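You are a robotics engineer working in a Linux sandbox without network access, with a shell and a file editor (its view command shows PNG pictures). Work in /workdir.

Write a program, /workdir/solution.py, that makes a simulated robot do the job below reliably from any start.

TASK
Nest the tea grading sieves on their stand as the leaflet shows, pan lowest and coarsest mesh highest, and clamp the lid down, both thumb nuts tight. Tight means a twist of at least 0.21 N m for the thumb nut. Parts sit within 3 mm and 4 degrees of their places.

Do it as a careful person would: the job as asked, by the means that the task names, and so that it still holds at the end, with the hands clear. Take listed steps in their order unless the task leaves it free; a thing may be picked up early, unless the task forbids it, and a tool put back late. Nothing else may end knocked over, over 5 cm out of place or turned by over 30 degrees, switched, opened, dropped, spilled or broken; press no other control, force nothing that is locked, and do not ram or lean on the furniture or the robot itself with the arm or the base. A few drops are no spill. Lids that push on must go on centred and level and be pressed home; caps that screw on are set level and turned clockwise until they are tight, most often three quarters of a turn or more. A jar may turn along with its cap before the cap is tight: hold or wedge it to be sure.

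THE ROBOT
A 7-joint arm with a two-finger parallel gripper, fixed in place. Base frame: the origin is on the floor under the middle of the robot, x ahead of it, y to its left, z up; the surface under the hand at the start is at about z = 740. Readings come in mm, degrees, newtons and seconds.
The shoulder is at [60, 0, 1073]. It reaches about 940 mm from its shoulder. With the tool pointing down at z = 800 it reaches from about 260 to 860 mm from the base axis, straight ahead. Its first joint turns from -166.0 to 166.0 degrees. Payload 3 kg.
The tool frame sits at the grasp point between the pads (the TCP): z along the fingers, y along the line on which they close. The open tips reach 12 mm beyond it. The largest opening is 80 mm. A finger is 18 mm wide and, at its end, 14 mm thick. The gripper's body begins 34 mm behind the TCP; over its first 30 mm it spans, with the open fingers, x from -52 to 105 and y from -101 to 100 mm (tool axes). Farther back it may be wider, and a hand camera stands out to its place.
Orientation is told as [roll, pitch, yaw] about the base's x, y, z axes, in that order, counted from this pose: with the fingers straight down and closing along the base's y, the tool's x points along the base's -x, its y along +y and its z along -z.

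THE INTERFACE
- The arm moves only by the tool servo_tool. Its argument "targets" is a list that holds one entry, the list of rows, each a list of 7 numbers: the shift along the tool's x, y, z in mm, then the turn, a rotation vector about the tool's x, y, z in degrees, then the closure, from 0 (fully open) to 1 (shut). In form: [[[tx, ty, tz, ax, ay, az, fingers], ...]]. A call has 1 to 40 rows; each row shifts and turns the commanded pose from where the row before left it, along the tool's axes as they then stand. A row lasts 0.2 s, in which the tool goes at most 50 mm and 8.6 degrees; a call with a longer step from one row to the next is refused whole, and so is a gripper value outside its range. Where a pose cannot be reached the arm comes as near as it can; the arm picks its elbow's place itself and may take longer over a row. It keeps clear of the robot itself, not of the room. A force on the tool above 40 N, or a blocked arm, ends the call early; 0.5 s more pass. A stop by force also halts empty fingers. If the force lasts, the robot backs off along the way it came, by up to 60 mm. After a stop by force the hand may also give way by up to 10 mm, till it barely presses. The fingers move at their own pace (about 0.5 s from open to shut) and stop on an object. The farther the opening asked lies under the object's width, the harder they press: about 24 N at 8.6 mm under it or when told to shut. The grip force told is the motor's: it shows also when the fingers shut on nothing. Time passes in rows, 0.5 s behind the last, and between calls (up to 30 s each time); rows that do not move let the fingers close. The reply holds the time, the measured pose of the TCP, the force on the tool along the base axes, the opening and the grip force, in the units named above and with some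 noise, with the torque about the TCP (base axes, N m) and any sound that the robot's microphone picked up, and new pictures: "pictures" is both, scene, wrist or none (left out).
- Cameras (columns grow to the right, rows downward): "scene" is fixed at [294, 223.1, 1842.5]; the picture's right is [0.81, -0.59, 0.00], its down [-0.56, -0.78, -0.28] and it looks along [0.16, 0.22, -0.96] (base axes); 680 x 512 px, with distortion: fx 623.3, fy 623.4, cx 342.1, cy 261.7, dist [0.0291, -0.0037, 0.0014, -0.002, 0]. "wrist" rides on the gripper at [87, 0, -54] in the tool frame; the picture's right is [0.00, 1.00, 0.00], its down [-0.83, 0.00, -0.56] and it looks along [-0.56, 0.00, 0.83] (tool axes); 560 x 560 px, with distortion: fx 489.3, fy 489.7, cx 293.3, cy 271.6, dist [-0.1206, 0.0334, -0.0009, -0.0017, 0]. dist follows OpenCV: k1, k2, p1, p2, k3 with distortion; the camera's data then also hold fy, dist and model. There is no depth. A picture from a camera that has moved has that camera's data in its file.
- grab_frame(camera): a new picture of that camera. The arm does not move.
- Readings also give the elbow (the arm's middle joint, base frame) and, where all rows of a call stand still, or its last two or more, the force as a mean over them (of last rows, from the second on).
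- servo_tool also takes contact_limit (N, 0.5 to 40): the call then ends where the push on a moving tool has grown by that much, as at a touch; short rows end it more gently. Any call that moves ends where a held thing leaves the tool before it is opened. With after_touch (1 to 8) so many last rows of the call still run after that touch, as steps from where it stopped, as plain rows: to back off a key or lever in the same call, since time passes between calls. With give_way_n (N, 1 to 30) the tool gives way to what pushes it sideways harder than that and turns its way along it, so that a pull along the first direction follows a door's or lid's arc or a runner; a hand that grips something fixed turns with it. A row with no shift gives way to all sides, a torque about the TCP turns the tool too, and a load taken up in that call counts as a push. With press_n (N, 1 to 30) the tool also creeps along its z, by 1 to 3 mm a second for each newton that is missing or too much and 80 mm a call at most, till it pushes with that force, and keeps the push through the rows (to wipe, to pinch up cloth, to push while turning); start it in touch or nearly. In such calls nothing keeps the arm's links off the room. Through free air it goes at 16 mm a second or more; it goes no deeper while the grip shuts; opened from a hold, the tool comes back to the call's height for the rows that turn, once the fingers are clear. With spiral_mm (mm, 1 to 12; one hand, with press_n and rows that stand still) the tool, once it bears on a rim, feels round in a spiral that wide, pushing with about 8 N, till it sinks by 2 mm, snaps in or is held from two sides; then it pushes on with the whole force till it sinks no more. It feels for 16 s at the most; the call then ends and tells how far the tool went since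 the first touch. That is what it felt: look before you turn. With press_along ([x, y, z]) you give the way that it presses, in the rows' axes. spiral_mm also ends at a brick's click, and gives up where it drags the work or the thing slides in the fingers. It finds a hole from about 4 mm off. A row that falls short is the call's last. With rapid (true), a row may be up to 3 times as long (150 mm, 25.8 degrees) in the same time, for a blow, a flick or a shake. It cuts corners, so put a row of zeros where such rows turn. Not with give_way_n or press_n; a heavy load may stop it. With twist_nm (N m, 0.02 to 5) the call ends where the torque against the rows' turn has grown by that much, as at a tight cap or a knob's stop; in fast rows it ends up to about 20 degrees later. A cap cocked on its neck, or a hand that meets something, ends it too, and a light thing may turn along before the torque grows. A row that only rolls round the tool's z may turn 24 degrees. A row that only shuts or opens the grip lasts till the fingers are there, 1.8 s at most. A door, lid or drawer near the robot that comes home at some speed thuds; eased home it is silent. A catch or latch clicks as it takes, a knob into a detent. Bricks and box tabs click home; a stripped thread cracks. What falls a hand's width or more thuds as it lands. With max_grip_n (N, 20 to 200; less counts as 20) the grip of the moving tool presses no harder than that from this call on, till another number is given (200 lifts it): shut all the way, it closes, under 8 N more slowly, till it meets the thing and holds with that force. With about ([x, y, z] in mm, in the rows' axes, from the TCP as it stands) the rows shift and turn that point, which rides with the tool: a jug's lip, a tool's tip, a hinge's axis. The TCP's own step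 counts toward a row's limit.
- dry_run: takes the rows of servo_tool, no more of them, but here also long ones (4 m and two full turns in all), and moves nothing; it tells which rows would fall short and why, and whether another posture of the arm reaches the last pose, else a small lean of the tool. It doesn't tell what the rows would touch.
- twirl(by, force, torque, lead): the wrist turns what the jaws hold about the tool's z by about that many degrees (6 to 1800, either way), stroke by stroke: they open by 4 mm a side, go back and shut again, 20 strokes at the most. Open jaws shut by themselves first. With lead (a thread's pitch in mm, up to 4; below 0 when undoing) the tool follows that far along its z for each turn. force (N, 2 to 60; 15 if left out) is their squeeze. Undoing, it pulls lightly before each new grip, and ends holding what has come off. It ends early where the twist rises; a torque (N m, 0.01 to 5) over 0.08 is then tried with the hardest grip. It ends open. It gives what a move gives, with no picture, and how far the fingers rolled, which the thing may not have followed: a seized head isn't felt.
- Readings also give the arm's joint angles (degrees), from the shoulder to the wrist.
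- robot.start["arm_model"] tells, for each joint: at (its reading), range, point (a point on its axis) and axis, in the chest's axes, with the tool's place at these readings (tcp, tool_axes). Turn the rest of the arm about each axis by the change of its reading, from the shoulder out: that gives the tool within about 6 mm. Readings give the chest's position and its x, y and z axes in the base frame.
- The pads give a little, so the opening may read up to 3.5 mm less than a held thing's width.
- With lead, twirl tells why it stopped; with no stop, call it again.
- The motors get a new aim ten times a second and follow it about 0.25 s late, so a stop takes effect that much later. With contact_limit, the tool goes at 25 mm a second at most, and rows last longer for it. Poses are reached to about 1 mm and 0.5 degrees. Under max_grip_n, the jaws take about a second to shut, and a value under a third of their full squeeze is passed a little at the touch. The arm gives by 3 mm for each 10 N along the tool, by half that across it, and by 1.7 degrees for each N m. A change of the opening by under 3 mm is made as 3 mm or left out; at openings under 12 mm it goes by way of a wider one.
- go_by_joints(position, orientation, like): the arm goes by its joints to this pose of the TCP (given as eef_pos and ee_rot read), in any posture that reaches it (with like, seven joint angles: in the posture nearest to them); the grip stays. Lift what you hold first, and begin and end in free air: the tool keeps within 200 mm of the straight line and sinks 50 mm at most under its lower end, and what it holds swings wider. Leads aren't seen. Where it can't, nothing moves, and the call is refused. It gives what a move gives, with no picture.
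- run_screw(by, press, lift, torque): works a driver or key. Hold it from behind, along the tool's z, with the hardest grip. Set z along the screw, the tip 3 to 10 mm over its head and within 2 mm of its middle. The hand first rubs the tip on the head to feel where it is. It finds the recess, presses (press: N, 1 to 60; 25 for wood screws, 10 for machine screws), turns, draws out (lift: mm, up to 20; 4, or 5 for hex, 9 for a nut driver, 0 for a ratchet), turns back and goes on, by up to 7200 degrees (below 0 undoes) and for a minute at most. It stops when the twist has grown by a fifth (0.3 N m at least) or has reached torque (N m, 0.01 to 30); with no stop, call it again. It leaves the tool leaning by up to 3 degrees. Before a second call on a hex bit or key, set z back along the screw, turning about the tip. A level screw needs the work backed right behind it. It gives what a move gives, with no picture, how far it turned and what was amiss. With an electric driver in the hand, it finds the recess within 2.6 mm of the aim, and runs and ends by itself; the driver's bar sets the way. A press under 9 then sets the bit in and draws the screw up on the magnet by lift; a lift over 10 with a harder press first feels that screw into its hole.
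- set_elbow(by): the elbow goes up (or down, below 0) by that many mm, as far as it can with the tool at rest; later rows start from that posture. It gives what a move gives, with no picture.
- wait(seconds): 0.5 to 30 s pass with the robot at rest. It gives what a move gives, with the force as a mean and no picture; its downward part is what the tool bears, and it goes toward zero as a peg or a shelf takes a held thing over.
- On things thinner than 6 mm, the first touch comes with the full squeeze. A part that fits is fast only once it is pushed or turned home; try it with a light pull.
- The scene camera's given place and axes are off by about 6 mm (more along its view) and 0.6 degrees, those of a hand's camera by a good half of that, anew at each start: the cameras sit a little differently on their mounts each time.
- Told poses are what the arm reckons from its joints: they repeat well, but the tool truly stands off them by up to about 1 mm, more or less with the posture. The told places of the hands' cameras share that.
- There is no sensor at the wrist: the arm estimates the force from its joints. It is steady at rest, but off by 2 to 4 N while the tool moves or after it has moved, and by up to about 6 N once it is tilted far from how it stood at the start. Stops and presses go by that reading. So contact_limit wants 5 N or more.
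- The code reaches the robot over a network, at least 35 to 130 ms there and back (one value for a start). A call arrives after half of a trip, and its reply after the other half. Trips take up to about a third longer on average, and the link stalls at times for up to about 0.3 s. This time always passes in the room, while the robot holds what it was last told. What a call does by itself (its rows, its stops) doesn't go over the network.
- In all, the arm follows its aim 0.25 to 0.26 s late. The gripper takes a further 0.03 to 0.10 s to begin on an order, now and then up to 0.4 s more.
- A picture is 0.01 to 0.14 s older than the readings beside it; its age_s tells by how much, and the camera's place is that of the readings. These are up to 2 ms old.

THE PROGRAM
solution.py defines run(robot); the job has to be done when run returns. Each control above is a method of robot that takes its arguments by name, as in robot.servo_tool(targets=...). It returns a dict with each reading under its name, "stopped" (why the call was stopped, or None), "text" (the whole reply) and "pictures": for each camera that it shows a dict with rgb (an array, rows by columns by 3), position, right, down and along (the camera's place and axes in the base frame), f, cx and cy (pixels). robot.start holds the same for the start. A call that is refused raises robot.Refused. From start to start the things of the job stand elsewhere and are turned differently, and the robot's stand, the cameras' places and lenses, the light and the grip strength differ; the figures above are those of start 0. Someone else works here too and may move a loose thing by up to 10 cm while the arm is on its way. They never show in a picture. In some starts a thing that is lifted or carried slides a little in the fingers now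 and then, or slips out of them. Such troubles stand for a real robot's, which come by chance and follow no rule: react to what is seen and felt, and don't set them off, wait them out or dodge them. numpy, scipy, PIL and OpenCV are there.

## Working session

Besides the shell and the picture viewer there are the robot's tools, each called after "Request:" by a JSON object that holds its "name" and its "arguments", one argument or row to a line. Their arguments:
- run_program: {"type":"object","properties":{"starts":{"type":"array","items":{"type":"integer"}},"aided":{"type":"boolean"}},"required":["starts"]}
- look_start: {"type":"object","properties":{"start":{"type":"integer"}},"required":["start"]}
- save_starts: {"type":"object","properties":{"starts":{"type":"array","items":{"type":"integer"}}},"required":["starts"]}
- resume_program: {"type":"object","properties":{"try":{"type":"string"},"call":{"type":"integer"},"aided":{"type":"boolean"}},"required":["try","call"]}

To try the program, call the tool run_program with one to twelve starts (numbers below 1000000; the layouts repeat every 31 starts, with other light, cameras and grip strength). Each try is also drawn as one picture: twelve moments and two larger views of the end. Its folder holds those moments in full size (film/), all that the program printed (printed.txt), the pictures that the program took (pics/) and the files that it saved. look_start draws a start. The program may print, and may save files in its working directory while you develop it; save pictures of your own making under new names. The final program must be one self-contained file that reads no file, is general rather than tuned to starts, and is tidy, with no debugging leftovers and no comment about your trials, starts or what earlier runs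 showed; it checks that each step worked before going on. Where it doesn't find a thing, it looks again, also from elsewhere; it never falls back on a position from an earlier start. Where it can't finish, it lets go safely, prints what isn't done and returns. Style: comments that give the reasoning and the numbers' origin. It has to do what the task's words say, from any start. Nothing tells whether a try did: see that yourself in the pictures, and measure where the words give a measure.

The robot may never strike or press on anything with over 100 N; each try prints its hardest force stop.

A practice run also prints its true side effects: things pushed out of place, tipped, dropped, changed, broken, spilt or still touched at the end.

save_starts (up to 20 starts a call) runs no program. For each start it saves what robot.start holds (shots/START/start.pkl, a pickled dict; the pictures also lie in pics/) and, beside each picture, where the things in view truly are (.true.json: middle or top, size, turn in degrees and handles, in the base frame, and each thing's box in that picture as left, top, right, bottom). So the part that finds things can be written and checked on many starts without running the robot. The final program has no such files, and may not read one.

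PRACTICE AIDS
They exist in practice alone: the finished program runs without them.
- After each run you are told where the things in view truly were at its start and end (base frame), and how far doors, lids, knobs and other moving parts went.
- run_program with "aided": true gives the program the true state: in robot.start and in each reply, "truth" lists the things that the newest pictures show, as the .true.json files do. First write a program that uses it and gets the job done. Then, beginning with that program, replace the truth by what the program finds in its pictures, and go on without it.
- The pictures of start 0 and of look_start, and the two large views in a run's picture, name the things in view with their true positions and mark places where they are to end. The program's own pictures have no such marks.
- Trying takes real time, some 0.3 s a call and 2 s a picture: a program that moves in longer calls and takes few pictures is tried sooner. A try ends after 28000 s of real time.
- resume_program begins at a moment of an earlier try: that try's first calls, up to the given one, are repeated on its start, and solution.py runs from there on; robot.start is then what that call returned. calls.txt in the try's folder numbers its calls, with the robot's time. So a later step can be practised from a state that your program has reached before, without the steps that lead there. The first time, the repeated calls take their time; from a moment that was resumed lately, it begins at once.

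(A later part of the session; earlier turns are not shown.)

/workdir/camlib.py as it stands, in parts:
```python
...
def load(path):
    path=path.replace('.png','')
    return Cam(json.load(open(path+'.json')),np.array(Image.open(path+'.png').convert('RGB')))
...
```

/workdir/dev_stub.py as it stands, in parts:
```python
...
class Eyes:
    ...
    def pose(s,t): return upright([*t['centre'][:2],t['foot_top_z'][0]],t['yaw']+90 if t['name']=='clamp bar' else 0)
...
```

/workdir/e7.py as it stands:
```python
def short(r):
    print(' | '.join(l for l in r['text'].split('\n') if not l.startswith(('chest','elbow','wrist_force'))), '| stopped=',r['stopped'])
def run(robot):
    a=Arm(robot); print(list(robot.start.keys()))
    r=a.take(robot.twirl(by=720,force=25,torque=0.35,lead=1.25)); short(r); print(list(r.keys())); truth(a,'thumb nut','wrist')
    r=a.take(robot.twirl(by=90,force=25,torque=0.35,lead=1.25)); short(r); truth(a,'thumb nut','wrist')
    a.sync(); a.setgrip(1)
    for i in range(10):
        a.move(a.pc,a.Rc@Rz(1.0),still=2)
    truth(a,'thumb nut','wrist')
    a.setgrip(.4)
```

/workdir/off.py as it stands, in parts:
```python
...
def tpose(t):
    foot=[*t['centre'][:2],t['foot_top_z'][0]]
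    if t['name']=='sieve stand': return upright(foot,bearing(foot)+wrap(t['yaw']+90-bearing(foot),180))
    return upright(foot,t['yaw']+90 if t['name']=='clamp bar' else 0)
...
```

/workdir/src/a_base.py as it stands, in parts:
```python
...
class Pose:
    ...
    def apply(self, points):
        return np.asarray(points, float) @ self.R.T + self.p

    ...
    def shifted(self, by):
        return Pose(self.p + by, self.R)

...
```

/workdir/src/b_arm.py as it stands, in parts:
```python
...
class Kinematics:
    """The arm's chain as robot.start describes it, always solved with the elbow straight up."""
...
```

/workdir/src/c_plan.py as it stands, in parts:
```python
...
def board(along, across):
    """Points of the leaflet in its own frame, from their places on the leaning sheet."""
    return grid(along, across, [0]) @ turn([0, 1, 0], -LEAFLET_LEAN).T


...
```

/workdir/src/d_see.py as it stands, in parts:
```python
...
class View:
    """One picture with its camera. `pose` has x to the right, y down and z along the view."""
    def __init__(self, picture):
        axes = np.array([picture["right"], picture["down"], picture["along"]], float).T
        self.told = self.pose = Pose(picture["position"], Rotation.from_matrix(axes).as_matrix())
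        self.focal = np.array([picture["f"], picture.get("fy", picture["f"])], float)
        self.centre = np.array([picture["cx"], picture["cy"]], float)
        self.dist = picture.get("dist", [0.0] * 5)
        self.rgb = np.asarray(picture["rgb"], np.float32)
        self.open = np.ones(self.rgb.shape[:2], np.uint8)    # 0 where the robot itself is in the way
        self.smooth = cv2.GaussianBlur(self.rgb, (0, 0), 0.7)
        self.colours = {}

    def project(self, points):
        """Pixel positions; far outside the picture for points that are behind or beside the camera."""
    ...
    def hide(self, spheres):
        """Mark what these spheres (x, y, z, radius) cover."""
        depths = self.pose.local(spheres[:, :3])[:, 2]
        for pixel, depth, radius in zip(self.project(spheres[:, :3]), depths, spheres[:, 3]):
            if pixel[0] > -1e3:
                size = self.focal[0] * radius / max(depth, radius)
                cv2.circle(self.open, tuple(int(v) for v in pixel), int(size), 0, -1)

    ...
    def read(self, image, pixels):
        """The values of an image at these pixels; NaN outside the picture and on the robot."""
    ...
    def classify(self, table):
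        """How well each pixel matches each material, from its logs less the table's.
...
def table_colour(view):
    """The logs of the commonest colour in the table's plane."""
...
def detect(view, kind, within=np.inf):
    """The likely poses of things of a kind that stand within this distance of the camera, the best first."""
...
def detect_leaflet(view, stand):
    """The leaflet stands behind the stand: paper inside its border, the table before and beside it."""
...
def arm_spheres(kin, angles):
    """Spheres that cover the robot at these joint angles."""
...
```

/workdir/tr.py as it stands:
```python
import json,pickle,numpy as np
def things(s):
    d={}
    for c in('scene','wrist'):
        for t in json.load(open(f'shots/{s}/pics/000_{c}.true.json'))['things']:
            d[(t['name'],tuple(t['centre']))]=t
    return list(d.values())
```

View /workdir/start0/pics/000_scene.png

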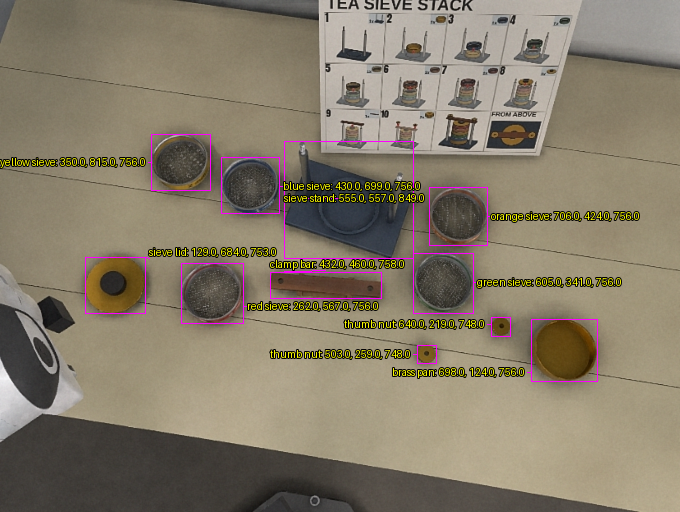

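```bash
cd /workdir && ls shots/0 shots/0/pics && python -c "
import json
for t in json.load(open('shots/0/pics/000_scene.true.json')): print(t)
" | cut -c1-400; cat data.py; cat t_det.py; cat sheet.py; cat offplan.py
```

```text
shots/0:
pics
start.pkl

shots/0/pics:
000_scene.json
000_scene.png
000_scene.true.json
000_wrist.json
000_wrist.png
000_wrist.true.json
time_s
things
import json,glob,numpy as np
from PIL import Image
def load_run(d):
    LOG=json.load(open(d+'/log.json')); files=sorted(glob.glob(d+'/pics/*.json')); out=[]; i=0
    metas=[(f,json.load(open(f))) for f in files if not f.split('/')[-1].startswith('000')]
    for e in LOG:
        while not (metas[i][0].endswith(e['camera']+'.json') and np.allclose(metas[i][1]['position'],e['campos'],atol=0.06)): i+=1
        e['file']=metas[i][0][:-5]+'.png'; e['meta']=metas[i][1]; out.append(e); i+=1
    return out
def picture(e):
    p=dict(e['meta']); p['rgb']=np.array(Image.open(e['file']).convert('RGB')); return p
import sys,time,pickle,json
from offplan import setup
exec(''.join(open(f'src/{f}.py').read() for f in ('a_base','b_arm','c_plan','d_see')))
np.set_printoptions(precision=2,suppress=True)
for s in map(int,sys.argv[1:]):
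    st=pickle.load(open(f'shots/{s}/start.pkl','rb')); room=setup(s); kin=Kinematics(st); t0=time.time()
    v=View(st['pictures']['scene']); v.hide(arm_spheres(kin,st['joint angles']))
    P=grid(np.arange(-200,1000,15),np.arange(-950,950,15),[TABLE]); r=np.hypot(P[:,0]-60,P[:,1]); P=P[(r>300)&(r<850)]
    v.classify(table_colour(v,P)); out=f'{s}:'; im=np.array(st['pictures']['scene']['rgb']); im[v.open==0]//=2
    for kind in PATTERNS:
        f=detect(v,kind,(-200,-950),(1000,950))
        T=[room.stand] if kind=='stand' else [p.pose for n,p in room.parts.items() if n.split()[0]==kind or kind=='sieve' and n in RINGS[1:]]
        out+=f' | {kind} {len(f)}/{len(T)}'
        for sc,p in f:
            t=min(T,key=lambda t:gap(t.p,p.p)); d=gap(t.p,p.p); out+=f' {sc:.2f}:{d:.0f}'+('!' if d>15 else '')+(f'/{wrap(p.yaw-t.yaw,180):.0f}' if kind in('stand','bar') else '')
            for u in v.project(p.apply(PATTERNS[kind][2][0][2])): cv2.circle(im,tuple(int(x) for x in u),1,(0,255,0),-1)
    lf=detect_leaflet(v,room.stand)
    if lf:
        out+=f' | leaf {lf[0]:.2f} {room.stand.local(lf[1].p)[:2].round()} {wrap(lf[1].yaw-room.stand.yaw):.0f}'
        for u in v.project(lf[1].apply(np.vstack([board([0,LEAFLET_LENGTH],np.linspace(-210,210,30)),board(np.linspace(0,LEAFLET_LENGTH,30),[-210,210])]))): cv2.circle(im,tuple(int(x) for x in u),1,(255,0,0),-1)
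    else: out+=' | NO LEAF'
    cv2.imwrite(f'v/det{s}.png',im[...,::-1]); print(out,f'{time.time()-t0:.1f}s',flush=True)
import sys
from PIL import Image
def sheet(files,out,cols=3,scale=1):
    ims=[Image.open(f).convert('RGB') for f in files]
    w=max(i.width for i in ims);h=max(i.height for i in ims)
    rows=(len(ims)+cols-1)//cols
    im=Image.new('RGB',(w*min(cols,len(ims)),h*rows))
    for k,i in enumerate(ims): im.paste(i,(w*(k%cols),h*(k//cols)))
    if scale!=1: im=im.resize((int(im.width*scale),int(im.height*scale)),Image.LANCZOS)
    im.save(out)
if __name__=='__main__':
    sheet(sys.argv[4:],sys.argv[1],int(sys.argv[2]),float(sys.argv[3]))
import sys,time,pickle
from tr import things
exec(''.join(open(f'src/{f}.py').read() for f in ('a_base','b_arm','c_plan','d_see')))
np.set_printoptions(precision=0,suppress=True)
KIND={'brass pan':'pan','sieve lid':'lid','thumb nut':'nut','clamp bar':'bar'}
def named(room,n): return [p for p in room.parts if p.name==n][0]
def setup(s,leaf=False):
    st=pickle.load(open(f'shots/{s}/start.pkl','rb')); room=Room(Kinematics(st)); T=things(s)
    for t in T:
        foot=[*t['centre'][:2],t['foot_top_z'][0]]; n=t['name']
        if n=='sieve stand':
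            room.stand=upright(foot,bearing(foot)+wrap(t['yaw']+90-bearing(foot),180))
        elif n=='clamp bar':
            room.parts+=[Part('bar',upright(foot,t['yaw']+90)),Part('rest',upright(at_height(foot,TABLE),t['yaw']+90))]
        elif n in('bar rest','leaflet'): pass
        else:
            p=Part(KIND.get(n,'sieve'),upright(foot)); p.name=KIND.get(n,n); room.parts.append(p)
    if leaf:
        v=View(st['pictures']['scene']); v.hide(arm_spheres(room.kin,st['joint angles']))
        P=grid(np.arange(-200,1000,15),np.arange(-950,950,15),[TABLE]); r=np.hypot(P[:,0]-60,P[:,1]); P=P[(r>300)&(r<850)]
        v.classify(table_colour(v,P)); f=detect(v,'stand',(-200,-950),(1000,950))
        if f: v.pose=v.pose.shifted(room.stand.p-f[0][1].p)
        room.leaflet=detect_leaflet(v,room.stand)[1]
    return room
if __name__=='__main__':
  for s in map(int,sys.argv[1:]):
    room=setup(s,True); t0=time.time(); out=f'{s}:'
    bar=named(room,'bar'); g=room.best(room.bar_grips(bar,(0,15,-15,30,-30,50,-50)),room.cloud(bar)); out+=f' bar {g and round(room.way_clearance(room.column(g.pose),46,room.cloud(bar)))}'
    room.parts.remove(bar)
    def go(part,g,foot,roll,op):
        cloud=room.cloud(part); n=part.name
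        if g is None: return f' | {n} NONE'
        pl=room.best(room.placings(part,g.held,foot,roll if roll is not None else room.kin.roll(g.pose),g.opening),cloud)
        out=f' | {n[:3]} t{g.pose.tilt:.0f} c{room.way_clearance(room.column(g.pose),g.opening,cloud):.0f} q{room.kin.roll(g.pose):.0f}'
        if pl is None: return out+' NOPLACE'
        out+=f'>{room.kin.roll(pl.pose):.0f} c{room.way_clearance(room.column(pl.pose),g.opening,cloud):.0f}'
        try:
            w=room.carry(room.above(g.pose,g.pose.p[2]+44),pl.pose,part,g.held,op); out+='' if max(p.p[2] for p in w)<1000 else ' HIGH'
        except Trouble: out+=' NOWAY'
        return out
    for lev,n in enumerate(STACK):
        part=named(room,n); cloud=room.cloud(part)
        g=room.best(room.ring_grips(part) if n!='lid' else room.round_grips(part,26,62,-45),cloud)
        out+=go(part,g,room.seat(lev).shifted(UP*(SKIRT+6)),None,3 if n!='lid' else 42); part.pose=room.seat(lev)
    room.parts.append(Part('bar',room.stand.shifted(UP*188)))
    for side,part in zip((-1,1),[p for p in room.parts if p.kind=='nut']):
        g=room.best(room.round_grips(part,16,52,-45),room.cloud(part)); out+=go(part,g,room.stud(side).shifted(UP*8),None,30); part.pose=room.stud(side).shifted(-UP*21)
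    print(out,f'{time.time()-t0:.0f}s',flush=True)
```

```bash
cd /workdir && cat tr.py && python -c "
import json
for t in json.load(open('shots/0/pics/000_scene.true.json'))['things']: print(t)
" | cut -c1-330; ls runs/013_start41 ; cat runs/013_start41/printed.txt | head -40 | cut -c1-220
```

```text
import json,pickle,numpy as np
def things(s):
    d={}
    for c in('scene','wrist'):
        for t in json.load(open(f'shots/{s}/pics/000_{c}.true.json'))['things']:
            d[(t['name'],tuple(t['centre']))]=t
    return list(d.values())
{'name': 'sieve stand', 'centre': [555.0, 557.0, 849.0], 'size': [210.0, 136.0, 219.0], 'yaw': -55.0, 'tilt': 0, 'foot_top_z': [740.0, 959.0], 'box': [284, 141, 413, 258]}
{'name': 'brass pan', 'centre': [698.0, 124.0, 756.0], 'size': [104.0, 104.0, 32.0], 'yaw': -1.0, 'tilt': 0, 'foot_top_z': [740.0, 772.0], 'box': [531, 319, 597, 381]}
{'name': 'blue sieve', 'centre': [430.0, 699.0, 756.0], 'size': [104.0, 104.0, 32.0], 'yaw': -45.0, 'tilt': 0, 'foot_top_z': [740.0, 772.0], 'box': [221, 157, 279, 213]}
{'name': 'green sieve', 'centre': [605.0, 341.0, 756.0], 'size': [104.0, 104.0, 32.0], 'yaw': 38.0, 'tilt': 0, 'foot_top_z': [740.0, 772.0], 'box': [413, 253, 473, 313]}
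{'name': 'yellow sieve', 'centre': [350.0, 815.0, 756.0], 'size': [104.0, 104.0, 32.0], 'yaw': -129.0, 'tilt': 0, 'foot_top_z': [740.0, 772.0], 'box': [151, 134, 210, 190]}
{'name': 'orange sieve', 'centre': [706.0, 424.0, 756.0], 'size': [104.0, 104.0, 32.0], 'yaw': -42.0, 'tilt': 0, 'foot_top_z': [740.0, 772.0], 'box': [429, 187, 487, 245]}
{'name': 'red sieve', 'centre': [262.0, 567.0, 756.0], 'size': [104.0, 104.0, 32.0], 'yaw': 159.0, 'tilt': 0, 'foot_top_z': [740.0, 772.0], 'box': [181, 263, 243, 323]}
{'name': 'sieve lid', 'centre': [129.0, 684.0, 753.0], 'size': [104.0, 104.0, 27.0], 'yaw': -35.0, 'tilt': 0, 'foot_top_z': [740.0, 767.0], 'box': [85, 257, 145, 313]}
{'name': 'clamp bar', 'centre': [432.0, 460.0, 758.0], 'size': [196.0, 28.0, 10.0], 'yaw': -41.0, 'tilt': 0, 'foot_top_z': [753.0, 763.0], 'box': [270, 272, 381, 298]}
{'name': 'thumb nut', 'centre': [640.0, 219.0, 748.0], 'size': [32.0, 32.0, 17.0], 'yaw': -59.0, 'tilt': 0, 'foot_top_z': [740.0, 757.0], 'box': [491, 317, 510, 336]}
{'name': 'thumb nut', 'centre': [503.0, 259.0, 748.0], 'size': [32.0, 32.0, 17.0], 'yaw': 97.0, 'tilt': 0, 'foot_top_z': [740.0, 757.0], 'box': [417, 345, 436, 363]}
calls.txt
film
film.png
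log.json
pics
printed.txt
solution.py
   in hand bar off [ 0.1 -0.3 -0.3] tilt 0 tool tilt 0.1 yaw 179.9 w 27.2 q [41.3, 26.3, 2.6, 126.1, -2.3, 27.7, -103.4] t 44.7
   spot [-350.7 -158.     0. ] 271.4254277562972
   in hand bar off [-0.7 -0.5 -0.2] tilt 0 tool tilt 0.0 yaw -179.9 w 27.2 q [25.6, 19.2, -3.7, 154.6, 10.8, 6.4, -107.5] t 49.2
   put [12.0] -> -0.10000000000002274 t 51.9
   clear_bar [] -> None t 53.0
   in hand pan off [ 0.3 -0.2 -0.2] tilt 1 tool tilt 0.2 yaw -55.8 w 3.6 q [2.3, 23.9, -0.5, 131.2, 0.6, 25.1, 89.5] t 76.4
   in hand pan off [ 0.1 -0.7  0.4] tilt 1 tool tilt 0.1 yaw -55.8 w 3.6 q [33.3, 41.3, 11.7, 102.5, -12.9, 37.5, 94.6] t 82.9
   put [14.0] -> -0.39999999999997726 t 88.5
   seated pan [ 0. -1.  0.] tilt 0
   stack [0] -> None t 91.4
      MOVED blue sieve [326.0, 327.0, 756.0] [316.0, 400.0, 756.0] tcp [294.4 288.5 803.7]
   locate blue sieve [-10.  73.   0.] tilt 0 tcp-part [-31.6 -38.5  63.7]
the blue sieve has moved; trying again
   in hand blue sieve off [ 0.3 -0.8  0.7] tilt 1 tool tilt 0.1 yaw 72.6 w 3.6 q [57.0, 13.1, 0.4, 151.1, -0.1, 15.8, 90.0] t 121.4
   in hand blue sieve off [ 0.1 -0.8  0.6] tilt 1 tool tilt 0.1 yaw 72.5 w 3.6 q [46.9, 37.6, -2.9, 103.8, 2.9, 38.7, 83.8] t 125.4
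   put [14.0] -> -1.1000000000000227 t 130.5
   seated blue sieve [ 0. -1.  0.] tilt 0
   stack [1] -> None t 133.2
   in hand green sieve off [ 0.4 -0.9  0.1] tilt 1 tool tilt 0.1 yaw 107.1 w 3.6 q [22.9, 15.0, 0.9, 147.7, -0.5, 17.3, 90.3] t 149.5
   in hand green sieve off [-0.5 -0.6  0.3] tilt 1 tool tilt 0.1 yaw 107.9 w 3.6 q [38.3, 35.3, 6.7, 103.9, -5.7, 41.1, 93.0] t 154.7
   put [14.0] -> -0.10000000000002274 t 157.6
   seated green sieve [0. 0. 0.] tilt 0
   stack [2] -> None t 160.4
   in hand yellow sieve off [-0.3 -0.3  1.1] tilt 1 tool tilt 0.1 yaw -89.5 w 3.6 q [58.7, 44.5, 0.9, 92.7, -1.1, 42.9, 79.7] t 181.9
   in hand yellow sieve off [ 0.1 -1.3  0.6] tilt 1 tool tilt 0.1 yaw -89.2 w 3.6 q [48.0, 32.8, -4.7, 103.8, 3.8, 43.7, 75.0] t 188.4
   put [14.0] -> -0.10000000000002274 t 191.2
   seated yellow sieve [0. 0. 0.] tilt 0
   stack [3] -> None t 194.1
   in hand orange sieve off [-0.2  0.5  1. ] tilt 5 tool tilt 5.9 yaw -168.3 w 3.2 q [30.7, 47.8, 0.9, 88.3, -0.6, 38.0, -89.6] t 216.2
   STOP time: 218.3 | eef_pos: [625.8, 289.6, 808.4] | ee_rot: [0.0, 0.1, 116.6] | wrist_force: [0.8, 0.9, 2.0] | moment: [0.04, 0.08, -0.11] | width: 0.0 | finger_force: 26.8 | joint angles: [27.0, 36.7, 0.1, 107.2, -0.
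stopped in row 7: the held thing left the tool; the commanded pose is now the measured one; trying again
   locate orange sieve [-43. -67.   0.] tilt 0 tcp-part [-59.3  58.1 330.1]
   in hand orange sieve off [-0.4 -0.4  0.2] tilt 1 tool tilt 0.2 yaw -14.8 w 3.6 q [27.5, 39.5, -0.5, 102.0, 0.8, 38.5, 67.7] t 241.7
   in hand orange sieve off [ 0.2 -0.4  0.6] tilt 1 tool tilt 0.2 yaw -14.5 w 3.6 q [38.7, 30.7, 4.7, 103.1, -3.0, 46.3, 70.3] t 247.2
   put [14.0] -> -0.3000000000000682 t 250.0
   seated orange sieve [0. 0. 0.] tilt 0
   stack [4] -> None t 252.9
   in hand red sieve off [ 0.6 -0.6  0.2] tilt 1 tool tilt 0.2 yaw -3.8 w 3.6 q [62.1, 25.0, 0.7, 129.0, -0.8, 26.1, 90.6] t 270.6
   in hand red sieve off [-0.3 -0.4  0.7] tilt 1 tool tilt 0.0 yaw -4.2 w 3.6 q [47.9, 28.0, -4.0, 103.5, 2.6, 48.7, 83.4] t 276.3
   put [14.0] -> 0.0 t 279.1
```

```bash
cd /workdir && python - <<'E'
import json,numpy as np
from PIL import Image
from collections import Counter
C=Counter()
for s in range(40):
    T=json.load(open(f'shots/{s}/pics/000_scene.true.json'))['things']
    C[tuple(t['name'] for t in T if t['name'].endswith(' sieve'))]+=1
for k,v in C.items(): print(v,k)
E
python - <<'E'
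import re
p='/workdir/src/d_see.py'; s=open(p).read()
s=s.replace("""        self.smooth = cv2.GaussianBlur(self.rgb, (0, 0), 0.7)
""","""        # Edges are sought with colour counting more than brightness, which shadows and glints change too.
        smooth = cv2.GaussianBlur(self.rgb, (0, 0), 0.7)
        self.smooth = 1.5 * smooth - 1.1 * smooth.mean(2, keepdims=True)
""")
open(p,'w').write(s)
E
cat > /workdir/t_leaf2.py <<'E'
from off import *
from tr import things
tiles=[]
for s in range(31):
    st=pickle.load(open(f'shots/{s}/start.pkl','rb')); kin=Kinematics(st)
    v=View(st['pictures']['scene']); v.hide(arm_spheres(kin,st['joint angles'])); v.classify(table_colour(v))
    T=tpose([t for t in things(s) if t['name']=='sieve stand'][0]); f=detect(v,'stand')
    if f: v.pose=v.pose.shifted(T.p-f[0].p)
    lf=detect_leaflet(v,T)
    if lf is None: print(s,'no leaflet'); continue
    P=board(np.linspace(270,70,110),np.linspace(211,-211,232)); px=v.project(lf.apply(P)).reshape(110,232,2).astype(np.float32)
    im=cv2.remap(v.rgb,px,None,cv2.INTER_CUBIC).clip(0,255); g=im.mean(2,keepdims=True); im=(g+2.0*(im-g)).clip(0,255).astype(np.uint8)
    cv2.putText(im,str(s),(2,12),0,0.45,(255,0,0),1); tiles.append(im)
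while len(tiles)%5: tiles.append(tiles[0]*0)
cv2.imwrite('v/leaves.png',np.vstack([np.hstack(tiles[i:i+5]) for i in range(0,len(tiles),5)])[...,::-1])
E
cd /workdir && python t_leaf2.py
```

```text
40 ('blue sieve', 'green sieve', 'yellow sieve', 'orange sieve', 'red sieve')
```

View /workdir/v/leaves.png

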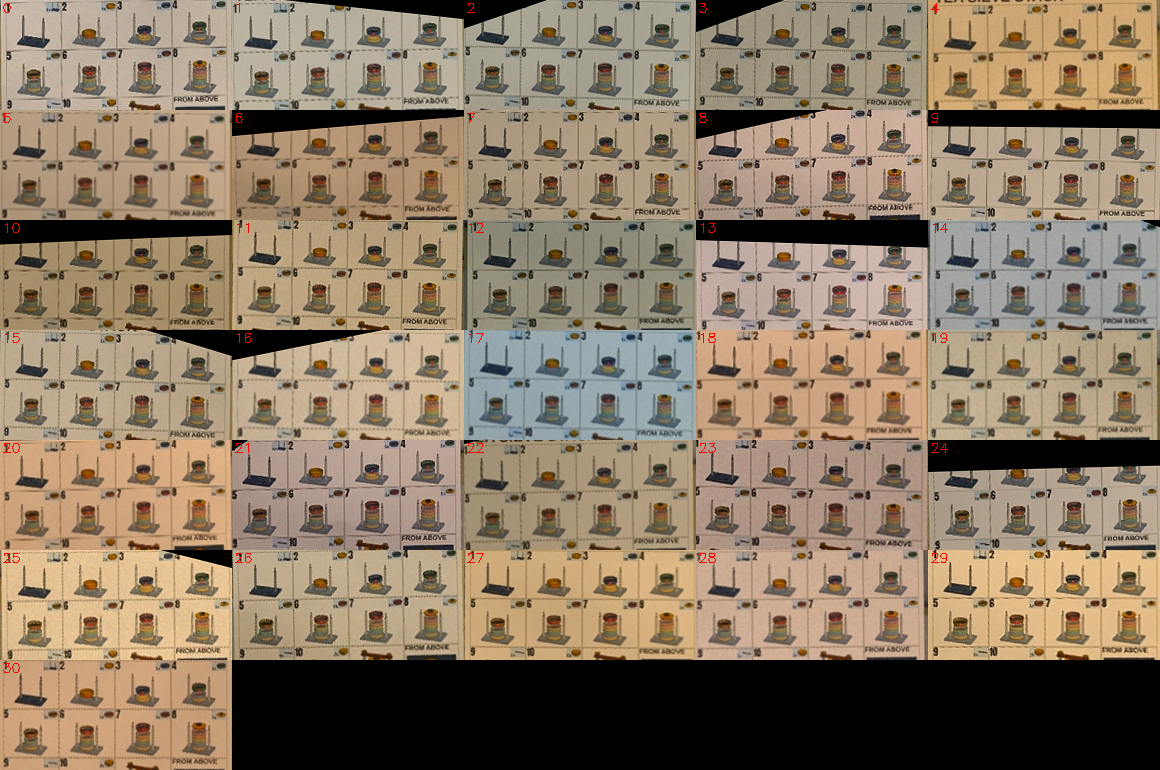

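```bash
cd /workdir && grep -l twirl *.py; grep -n -B8 -A14 "twirl" e7.py | head -90; for d in runs/009_start9 runs/010_start9 runs/008_start9; do echo == $d; grep -i -E "twirl|rolled|twist" $d/printed.txt | cut -c1-700 | tail -6; done
```

```text
e6.py
e7.py
1-def short(r):
2-    print(' | '.join(l for l in r['text'].split('\n') if not l.startswith(('chest','elbow','wrist_force'))), '| stopped=',r['stopped'])
3-def run(robot):
4-    a=Arm(robot); print(list(robot.start.keys()))
5:    r=a.take(robot.twirl(by=720,force=25,torque=0.35,lead=1.25)); short(r); print(list(r.keys())); truth(a,'thumb nut','wrist')
6:    r=a.take(robot.twirl(by=90,force=25,torque=0.35,lead=1.25)); short(r); truth(a,'thumb nut','wrist')
7-    a.sync(); a.setgrip(1)
8-    for i in range(10):
9-        a.move(a.pc,a.Rc@Rz(1.0),still=2)
10-    truth(a,'thumb nut','wrist')
11-    a.setgrip(.4)
== runs/009_start9
fingers rolled: 720.0
fingers rolled: 720.0
fingers rolled: 720.0
== runs/010_start9
time: 392.9 | eef_pos: [659.4, 34.7, 955.4] | ee_rot: [-0.6, -1.1, -70.2] | mean force: [1.28, 0.66, -0.05] | moment: [-0.08, 0.19, -0.23] | width: 45.3 | finger_force: 0.1 | joint angles: [10.8, 16.7, -7.6, 114.4, 1.2, 49.3, 72.9] | stops so far: 1 | fingers rolled: 2.0 | strokes: 2 | stopped: the twist at the wrist rose to the torque asked for | stopped= the twist at the wrist rose to the torque asked for
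['stopped', 'text', 'time', 'eef_pos', 'ee_rot', 'wrist_force', 'mean force', 'moment', 'width', 'finger_force', 'joint angles', 'elbow', 'chest position', 'chest axes', 'stops so far', 'fingers rolled', 'strokes', 'truth', 'pictures']
time: 404.7 | eef_pos: [659.4, 34.8, 955.3] | ee_rot: [-0.2, -1.1, -72.5] | mean force: [1.46, 0.99, -1.62] | moment: [-0.23, 0.17, -0.04] | width: 45.3 | finger_force: 0.1 | joint angles: [11.0, 16.6, -7.9, 114.7, 1.6, 48.8, 75.0] | stops so far: 1 | fingers rolled: 1.0 | strokes: 2 | stopped: the twist at the wrist rose to the torque asked for | stopped= the twist at the wrist rose to the torque asked for
== runs/008_start9
```

```bash
cd /workdir && cat e6.py; cut -c1-520 runs/009_start9/printed.txt | tail -40; cut -c1-330 runs/010_start9/printed.txt | tail -16
```

```text
def run(robot):
    a=Arm(robot); print(robot.start.keys())
    k=Kin(pickle.loads(bytes.fromhex('HEX')))
    a.setgrip(.4); a.move(at(a.pc,1080))
    P=np.array([575,-258,748.]); R=down(0); a.grip=0.35
    joints(a,k,at(P,1080),R); print(a.rep['text'])
    a.move(at(P,800),R,step=25); print(a.rep['joint angles'])
    l=truth(a,'thumb nut','wrist'); l.sort(key=lambda t:np.linalg.norm(np.array(t['centre'])-P)); P=np.array(l[0]['centre'])
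    a.move(at(P,800),R); a.move(at(P,756),R,step=10); a.setgrip(1,pictures='wrist'); a.setgrip(.35)
    a.move(a.pc,down(90),rstep=23); print(a.rep['joint angles']); a.setgrip(1,pictures='wrist')
    a.move(at(P,1080)); print(a.rep['joint angles'])
    Q=np.array([659,33,0.]); R=down(-60)
    joints(a,k,at(Q,1080),R)
    a.move(at(Q,985),R,step=20,still=1,pictures='wrist'); truth(a,'thumb nut','wrist')
    a.move(at(Q,960),R,step=2,contact_limit=6,pictures='wrist'); truth(a,'thumb nut','wrist')
    a.move(a.pc,still=10,press_n=8,spiral_mm=4); truth(a,'thumb nut','wrist')
    for i in range(3):
        r=a.take(robot.twirl(by=720,force=25,torque=0.3,lead=1.25)); print(r['text']); truth(a,'thumb nut','wrist')
joint angles: [7.7, 16.3, -4.5, 114.4, 0.7, 49.4, 63.2]
elbow: [227.1, 16.0, 1353.0]
chest position: [-0.1, -0.0, 1072.9]
chest axes: [[1.0, 0.0, 0.0], [0.0, 1.0, 0.0], [0.0, 0.0, 1.0]]
stops so far: 1
fingers rolled: 720.0
strokes: 5
  truth [('thumb nut', [659.0, 33.0, 951.0], 0, -128.0), ('thumb nut', [769.0, -352.0, 748.0], 0, -101.0)]
time: 330.0
eef_pos: [660.2, 33.5, 957.0]
ee_rot: [-0.8, -1.0, -60.1]
wrist_force: [1.4, 2.6, 1.1]
mean force: [1.32, 2.53, 1.09]
moment: [-0.28, 0.33, -0.27]
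width: 45.3
finger_force: 0.0
joint angles: [9.3, 16.6, -6.1, 114.2, 0.6, 49.5, 63.1]
elbow: [228.1, 19.0, 1352.0]
chest position: [-0.1, -0.0, 1072.9]
chest axes: [[1.0, 0.0, 0.0], [0.0, 1.0, 0.0], [0.0, 0.0, 1.0]]
stops so far: 1
fingers rolled: 720.0
strokes: 5
  truth [('thumb nut', [659.0, 33.0, 949.0], 0, -128.0), ('thumb nut', [769.0, -352.0, 748.0], 0, -101.0)]
time: 380.3
eef_pos: [659.6, 34.5, 955.5]
ee_rot: [-1.2, -0.9, -60.2]
wrist_force: [0.7, 1.6, -0.1]
mean force: [0.67, 1.64, -0.18]
moment: [-0.13, 0.03, -0.17]
width: 45.3
finger_force: 0.0
joint angles: [9.7, 16.9, -6.4, 114.0, 0.7, 49.9, 63.2]
elbow: [228.8, 20.0, 1352.0]
chest position: [-0.1, -0.0, 1072.9]
chest axes: [[1.0, 0.0, 0.0], [0.0, 1.0, 0.0], [0.0, 0.0, 1.0]]
stops so far: 1
fingers rolled: 720.0
strokes: 5
  truth [('thumb nut', [659.0, 33.0, 946.0], 0, -128.0), ('thumb nut', [769.0, -352.0, 748.0], 0, -101.0)]
  truth [('thumb nut', [659.0, 33.0, 946.0], 0, -139.0), ('thumb nut', [769.0, -352.0, 748.0], 0, -101.0)]
time: 404.7 | eef_pos: [659.4, 34.8, 955.3] | ee_rot: [-0.2, -1.1, -72.5] | mean force: [1.46, 0.99, -1.62] | moment: [-0.23, 0.17, -0.04] | width: 45.3 | finger_force: 0.1 | joint angles: [11.0, 16.6, -7.9, 114.7, 1.6, 48.8, 75.0] | stops so far: 1 | fingers rolled: 1.0 | strokes: 2 | stopped: the twist at the wrist rose to the
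  truth [('thumb nut', [659.0, 33.0, 946.0], 0, -140.0), ('thumb nut', [769.0, -352.0, 748.0], 0, -101.0)]
grip t 406.1 [659.4  34.8 955.3] err [0. 0. 0.] [0.1 0.  0. ] None F [1.44, 0.94, -1.32] M [-0.32, 0.44, 0.0] w 29.2 30.4
move t 407.3 [659.4  34.9 955.3] err [0.  0.1 0. ] [ 0.1 -0.   0.3] None F [1.37, 0.32, -1.18] M [-0.09, -0.12, 0.21] w 29.2 29.9
move t 408.4 [659.4  34.9 955.3] err [0.  0.1 0. ] [ 0.1 -0.   0.3] None F [1.25, 0.49, -0.9] M [-0.11, 0.27, 0.33] w 29.2 30.0
move t 409.6 [659.4  34.9 955.3] err [0.  0.1 0. ] [ 0.1 -0.   0.3] None F [1.12, 0.41, -0.95] M [-0.15, 0.24, 0.49] w 29.2 29.8
move t 410.7 [659.4  34.9 955.2] err [ 0.   0.1 -0.1] [0.1 0.  0.4] None F [0.75, 0.3, -0.86] M [-0.22, -0.3, 0.32] w 29.2 30.5
move t 411.9 [659.4  34.9 955.2] err [ 0.   0.1 -0.1] [0.2 0.  0.5] None F [1.12, 0.17, -1.09] M [-0.21, -0.26, 0.34] w 29.2 29.9
move t 413.1 [659.4  35.  955.2] err [ 0.   0.2 -0.1] [0.2 0.1 0.6] None F [0.96, 0.48, -1.22] M [-0.22, 0.15, 0.48] w 29.2 29.8
move t 414.2 [659.5  35.  955.2] err [ 0.1  0.2 -0.1] [0.3 0.1 0.7] None F [0.85, 0.98, -0.95] M [-0.21, 0.27, 0.43] w 29.4 30.3
move t 415.3 [659.5  34.9 955.2] err [ 0.1  0.1 -0.1] [-0.   0.2  0.5] None F [0.83, 1.95, -0.88] M [-0.19, 0.37, 0.35] w 29.4 30.0
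move t 416.5 [659.5  34.9 955.2] err [ 0.1  0.1 -0.1] [-0.   0.2  0.5] None F [0.78, 0.66, -0.78] M [-0.18, -0.11, 0.32] w 29.7 29.7
move t 417.6 [659.5  34.9 955.2] err [ 0.1  0.1 -0.1] [-0.   0.2  0.7] None F [1.11, 0.58, -0.95] M [-0.13, 0.23, 0.46] w 29.7 30.0
  truth [('thumb nut', [659.0, 33.0, 946.0], 0, -145.0), ('thumb nut', [769.0, -352.0, 748.0], 0, -101.0)]
grip t 419.0 [659.5  34.6 955.2] err [ 0.1 -0.2 -0.1] [-0.   0.2 -0.4] None F [1.04, 0.53, -1.55] M [-0.11, 0.15, 0.02] w 47.6 0.1
```

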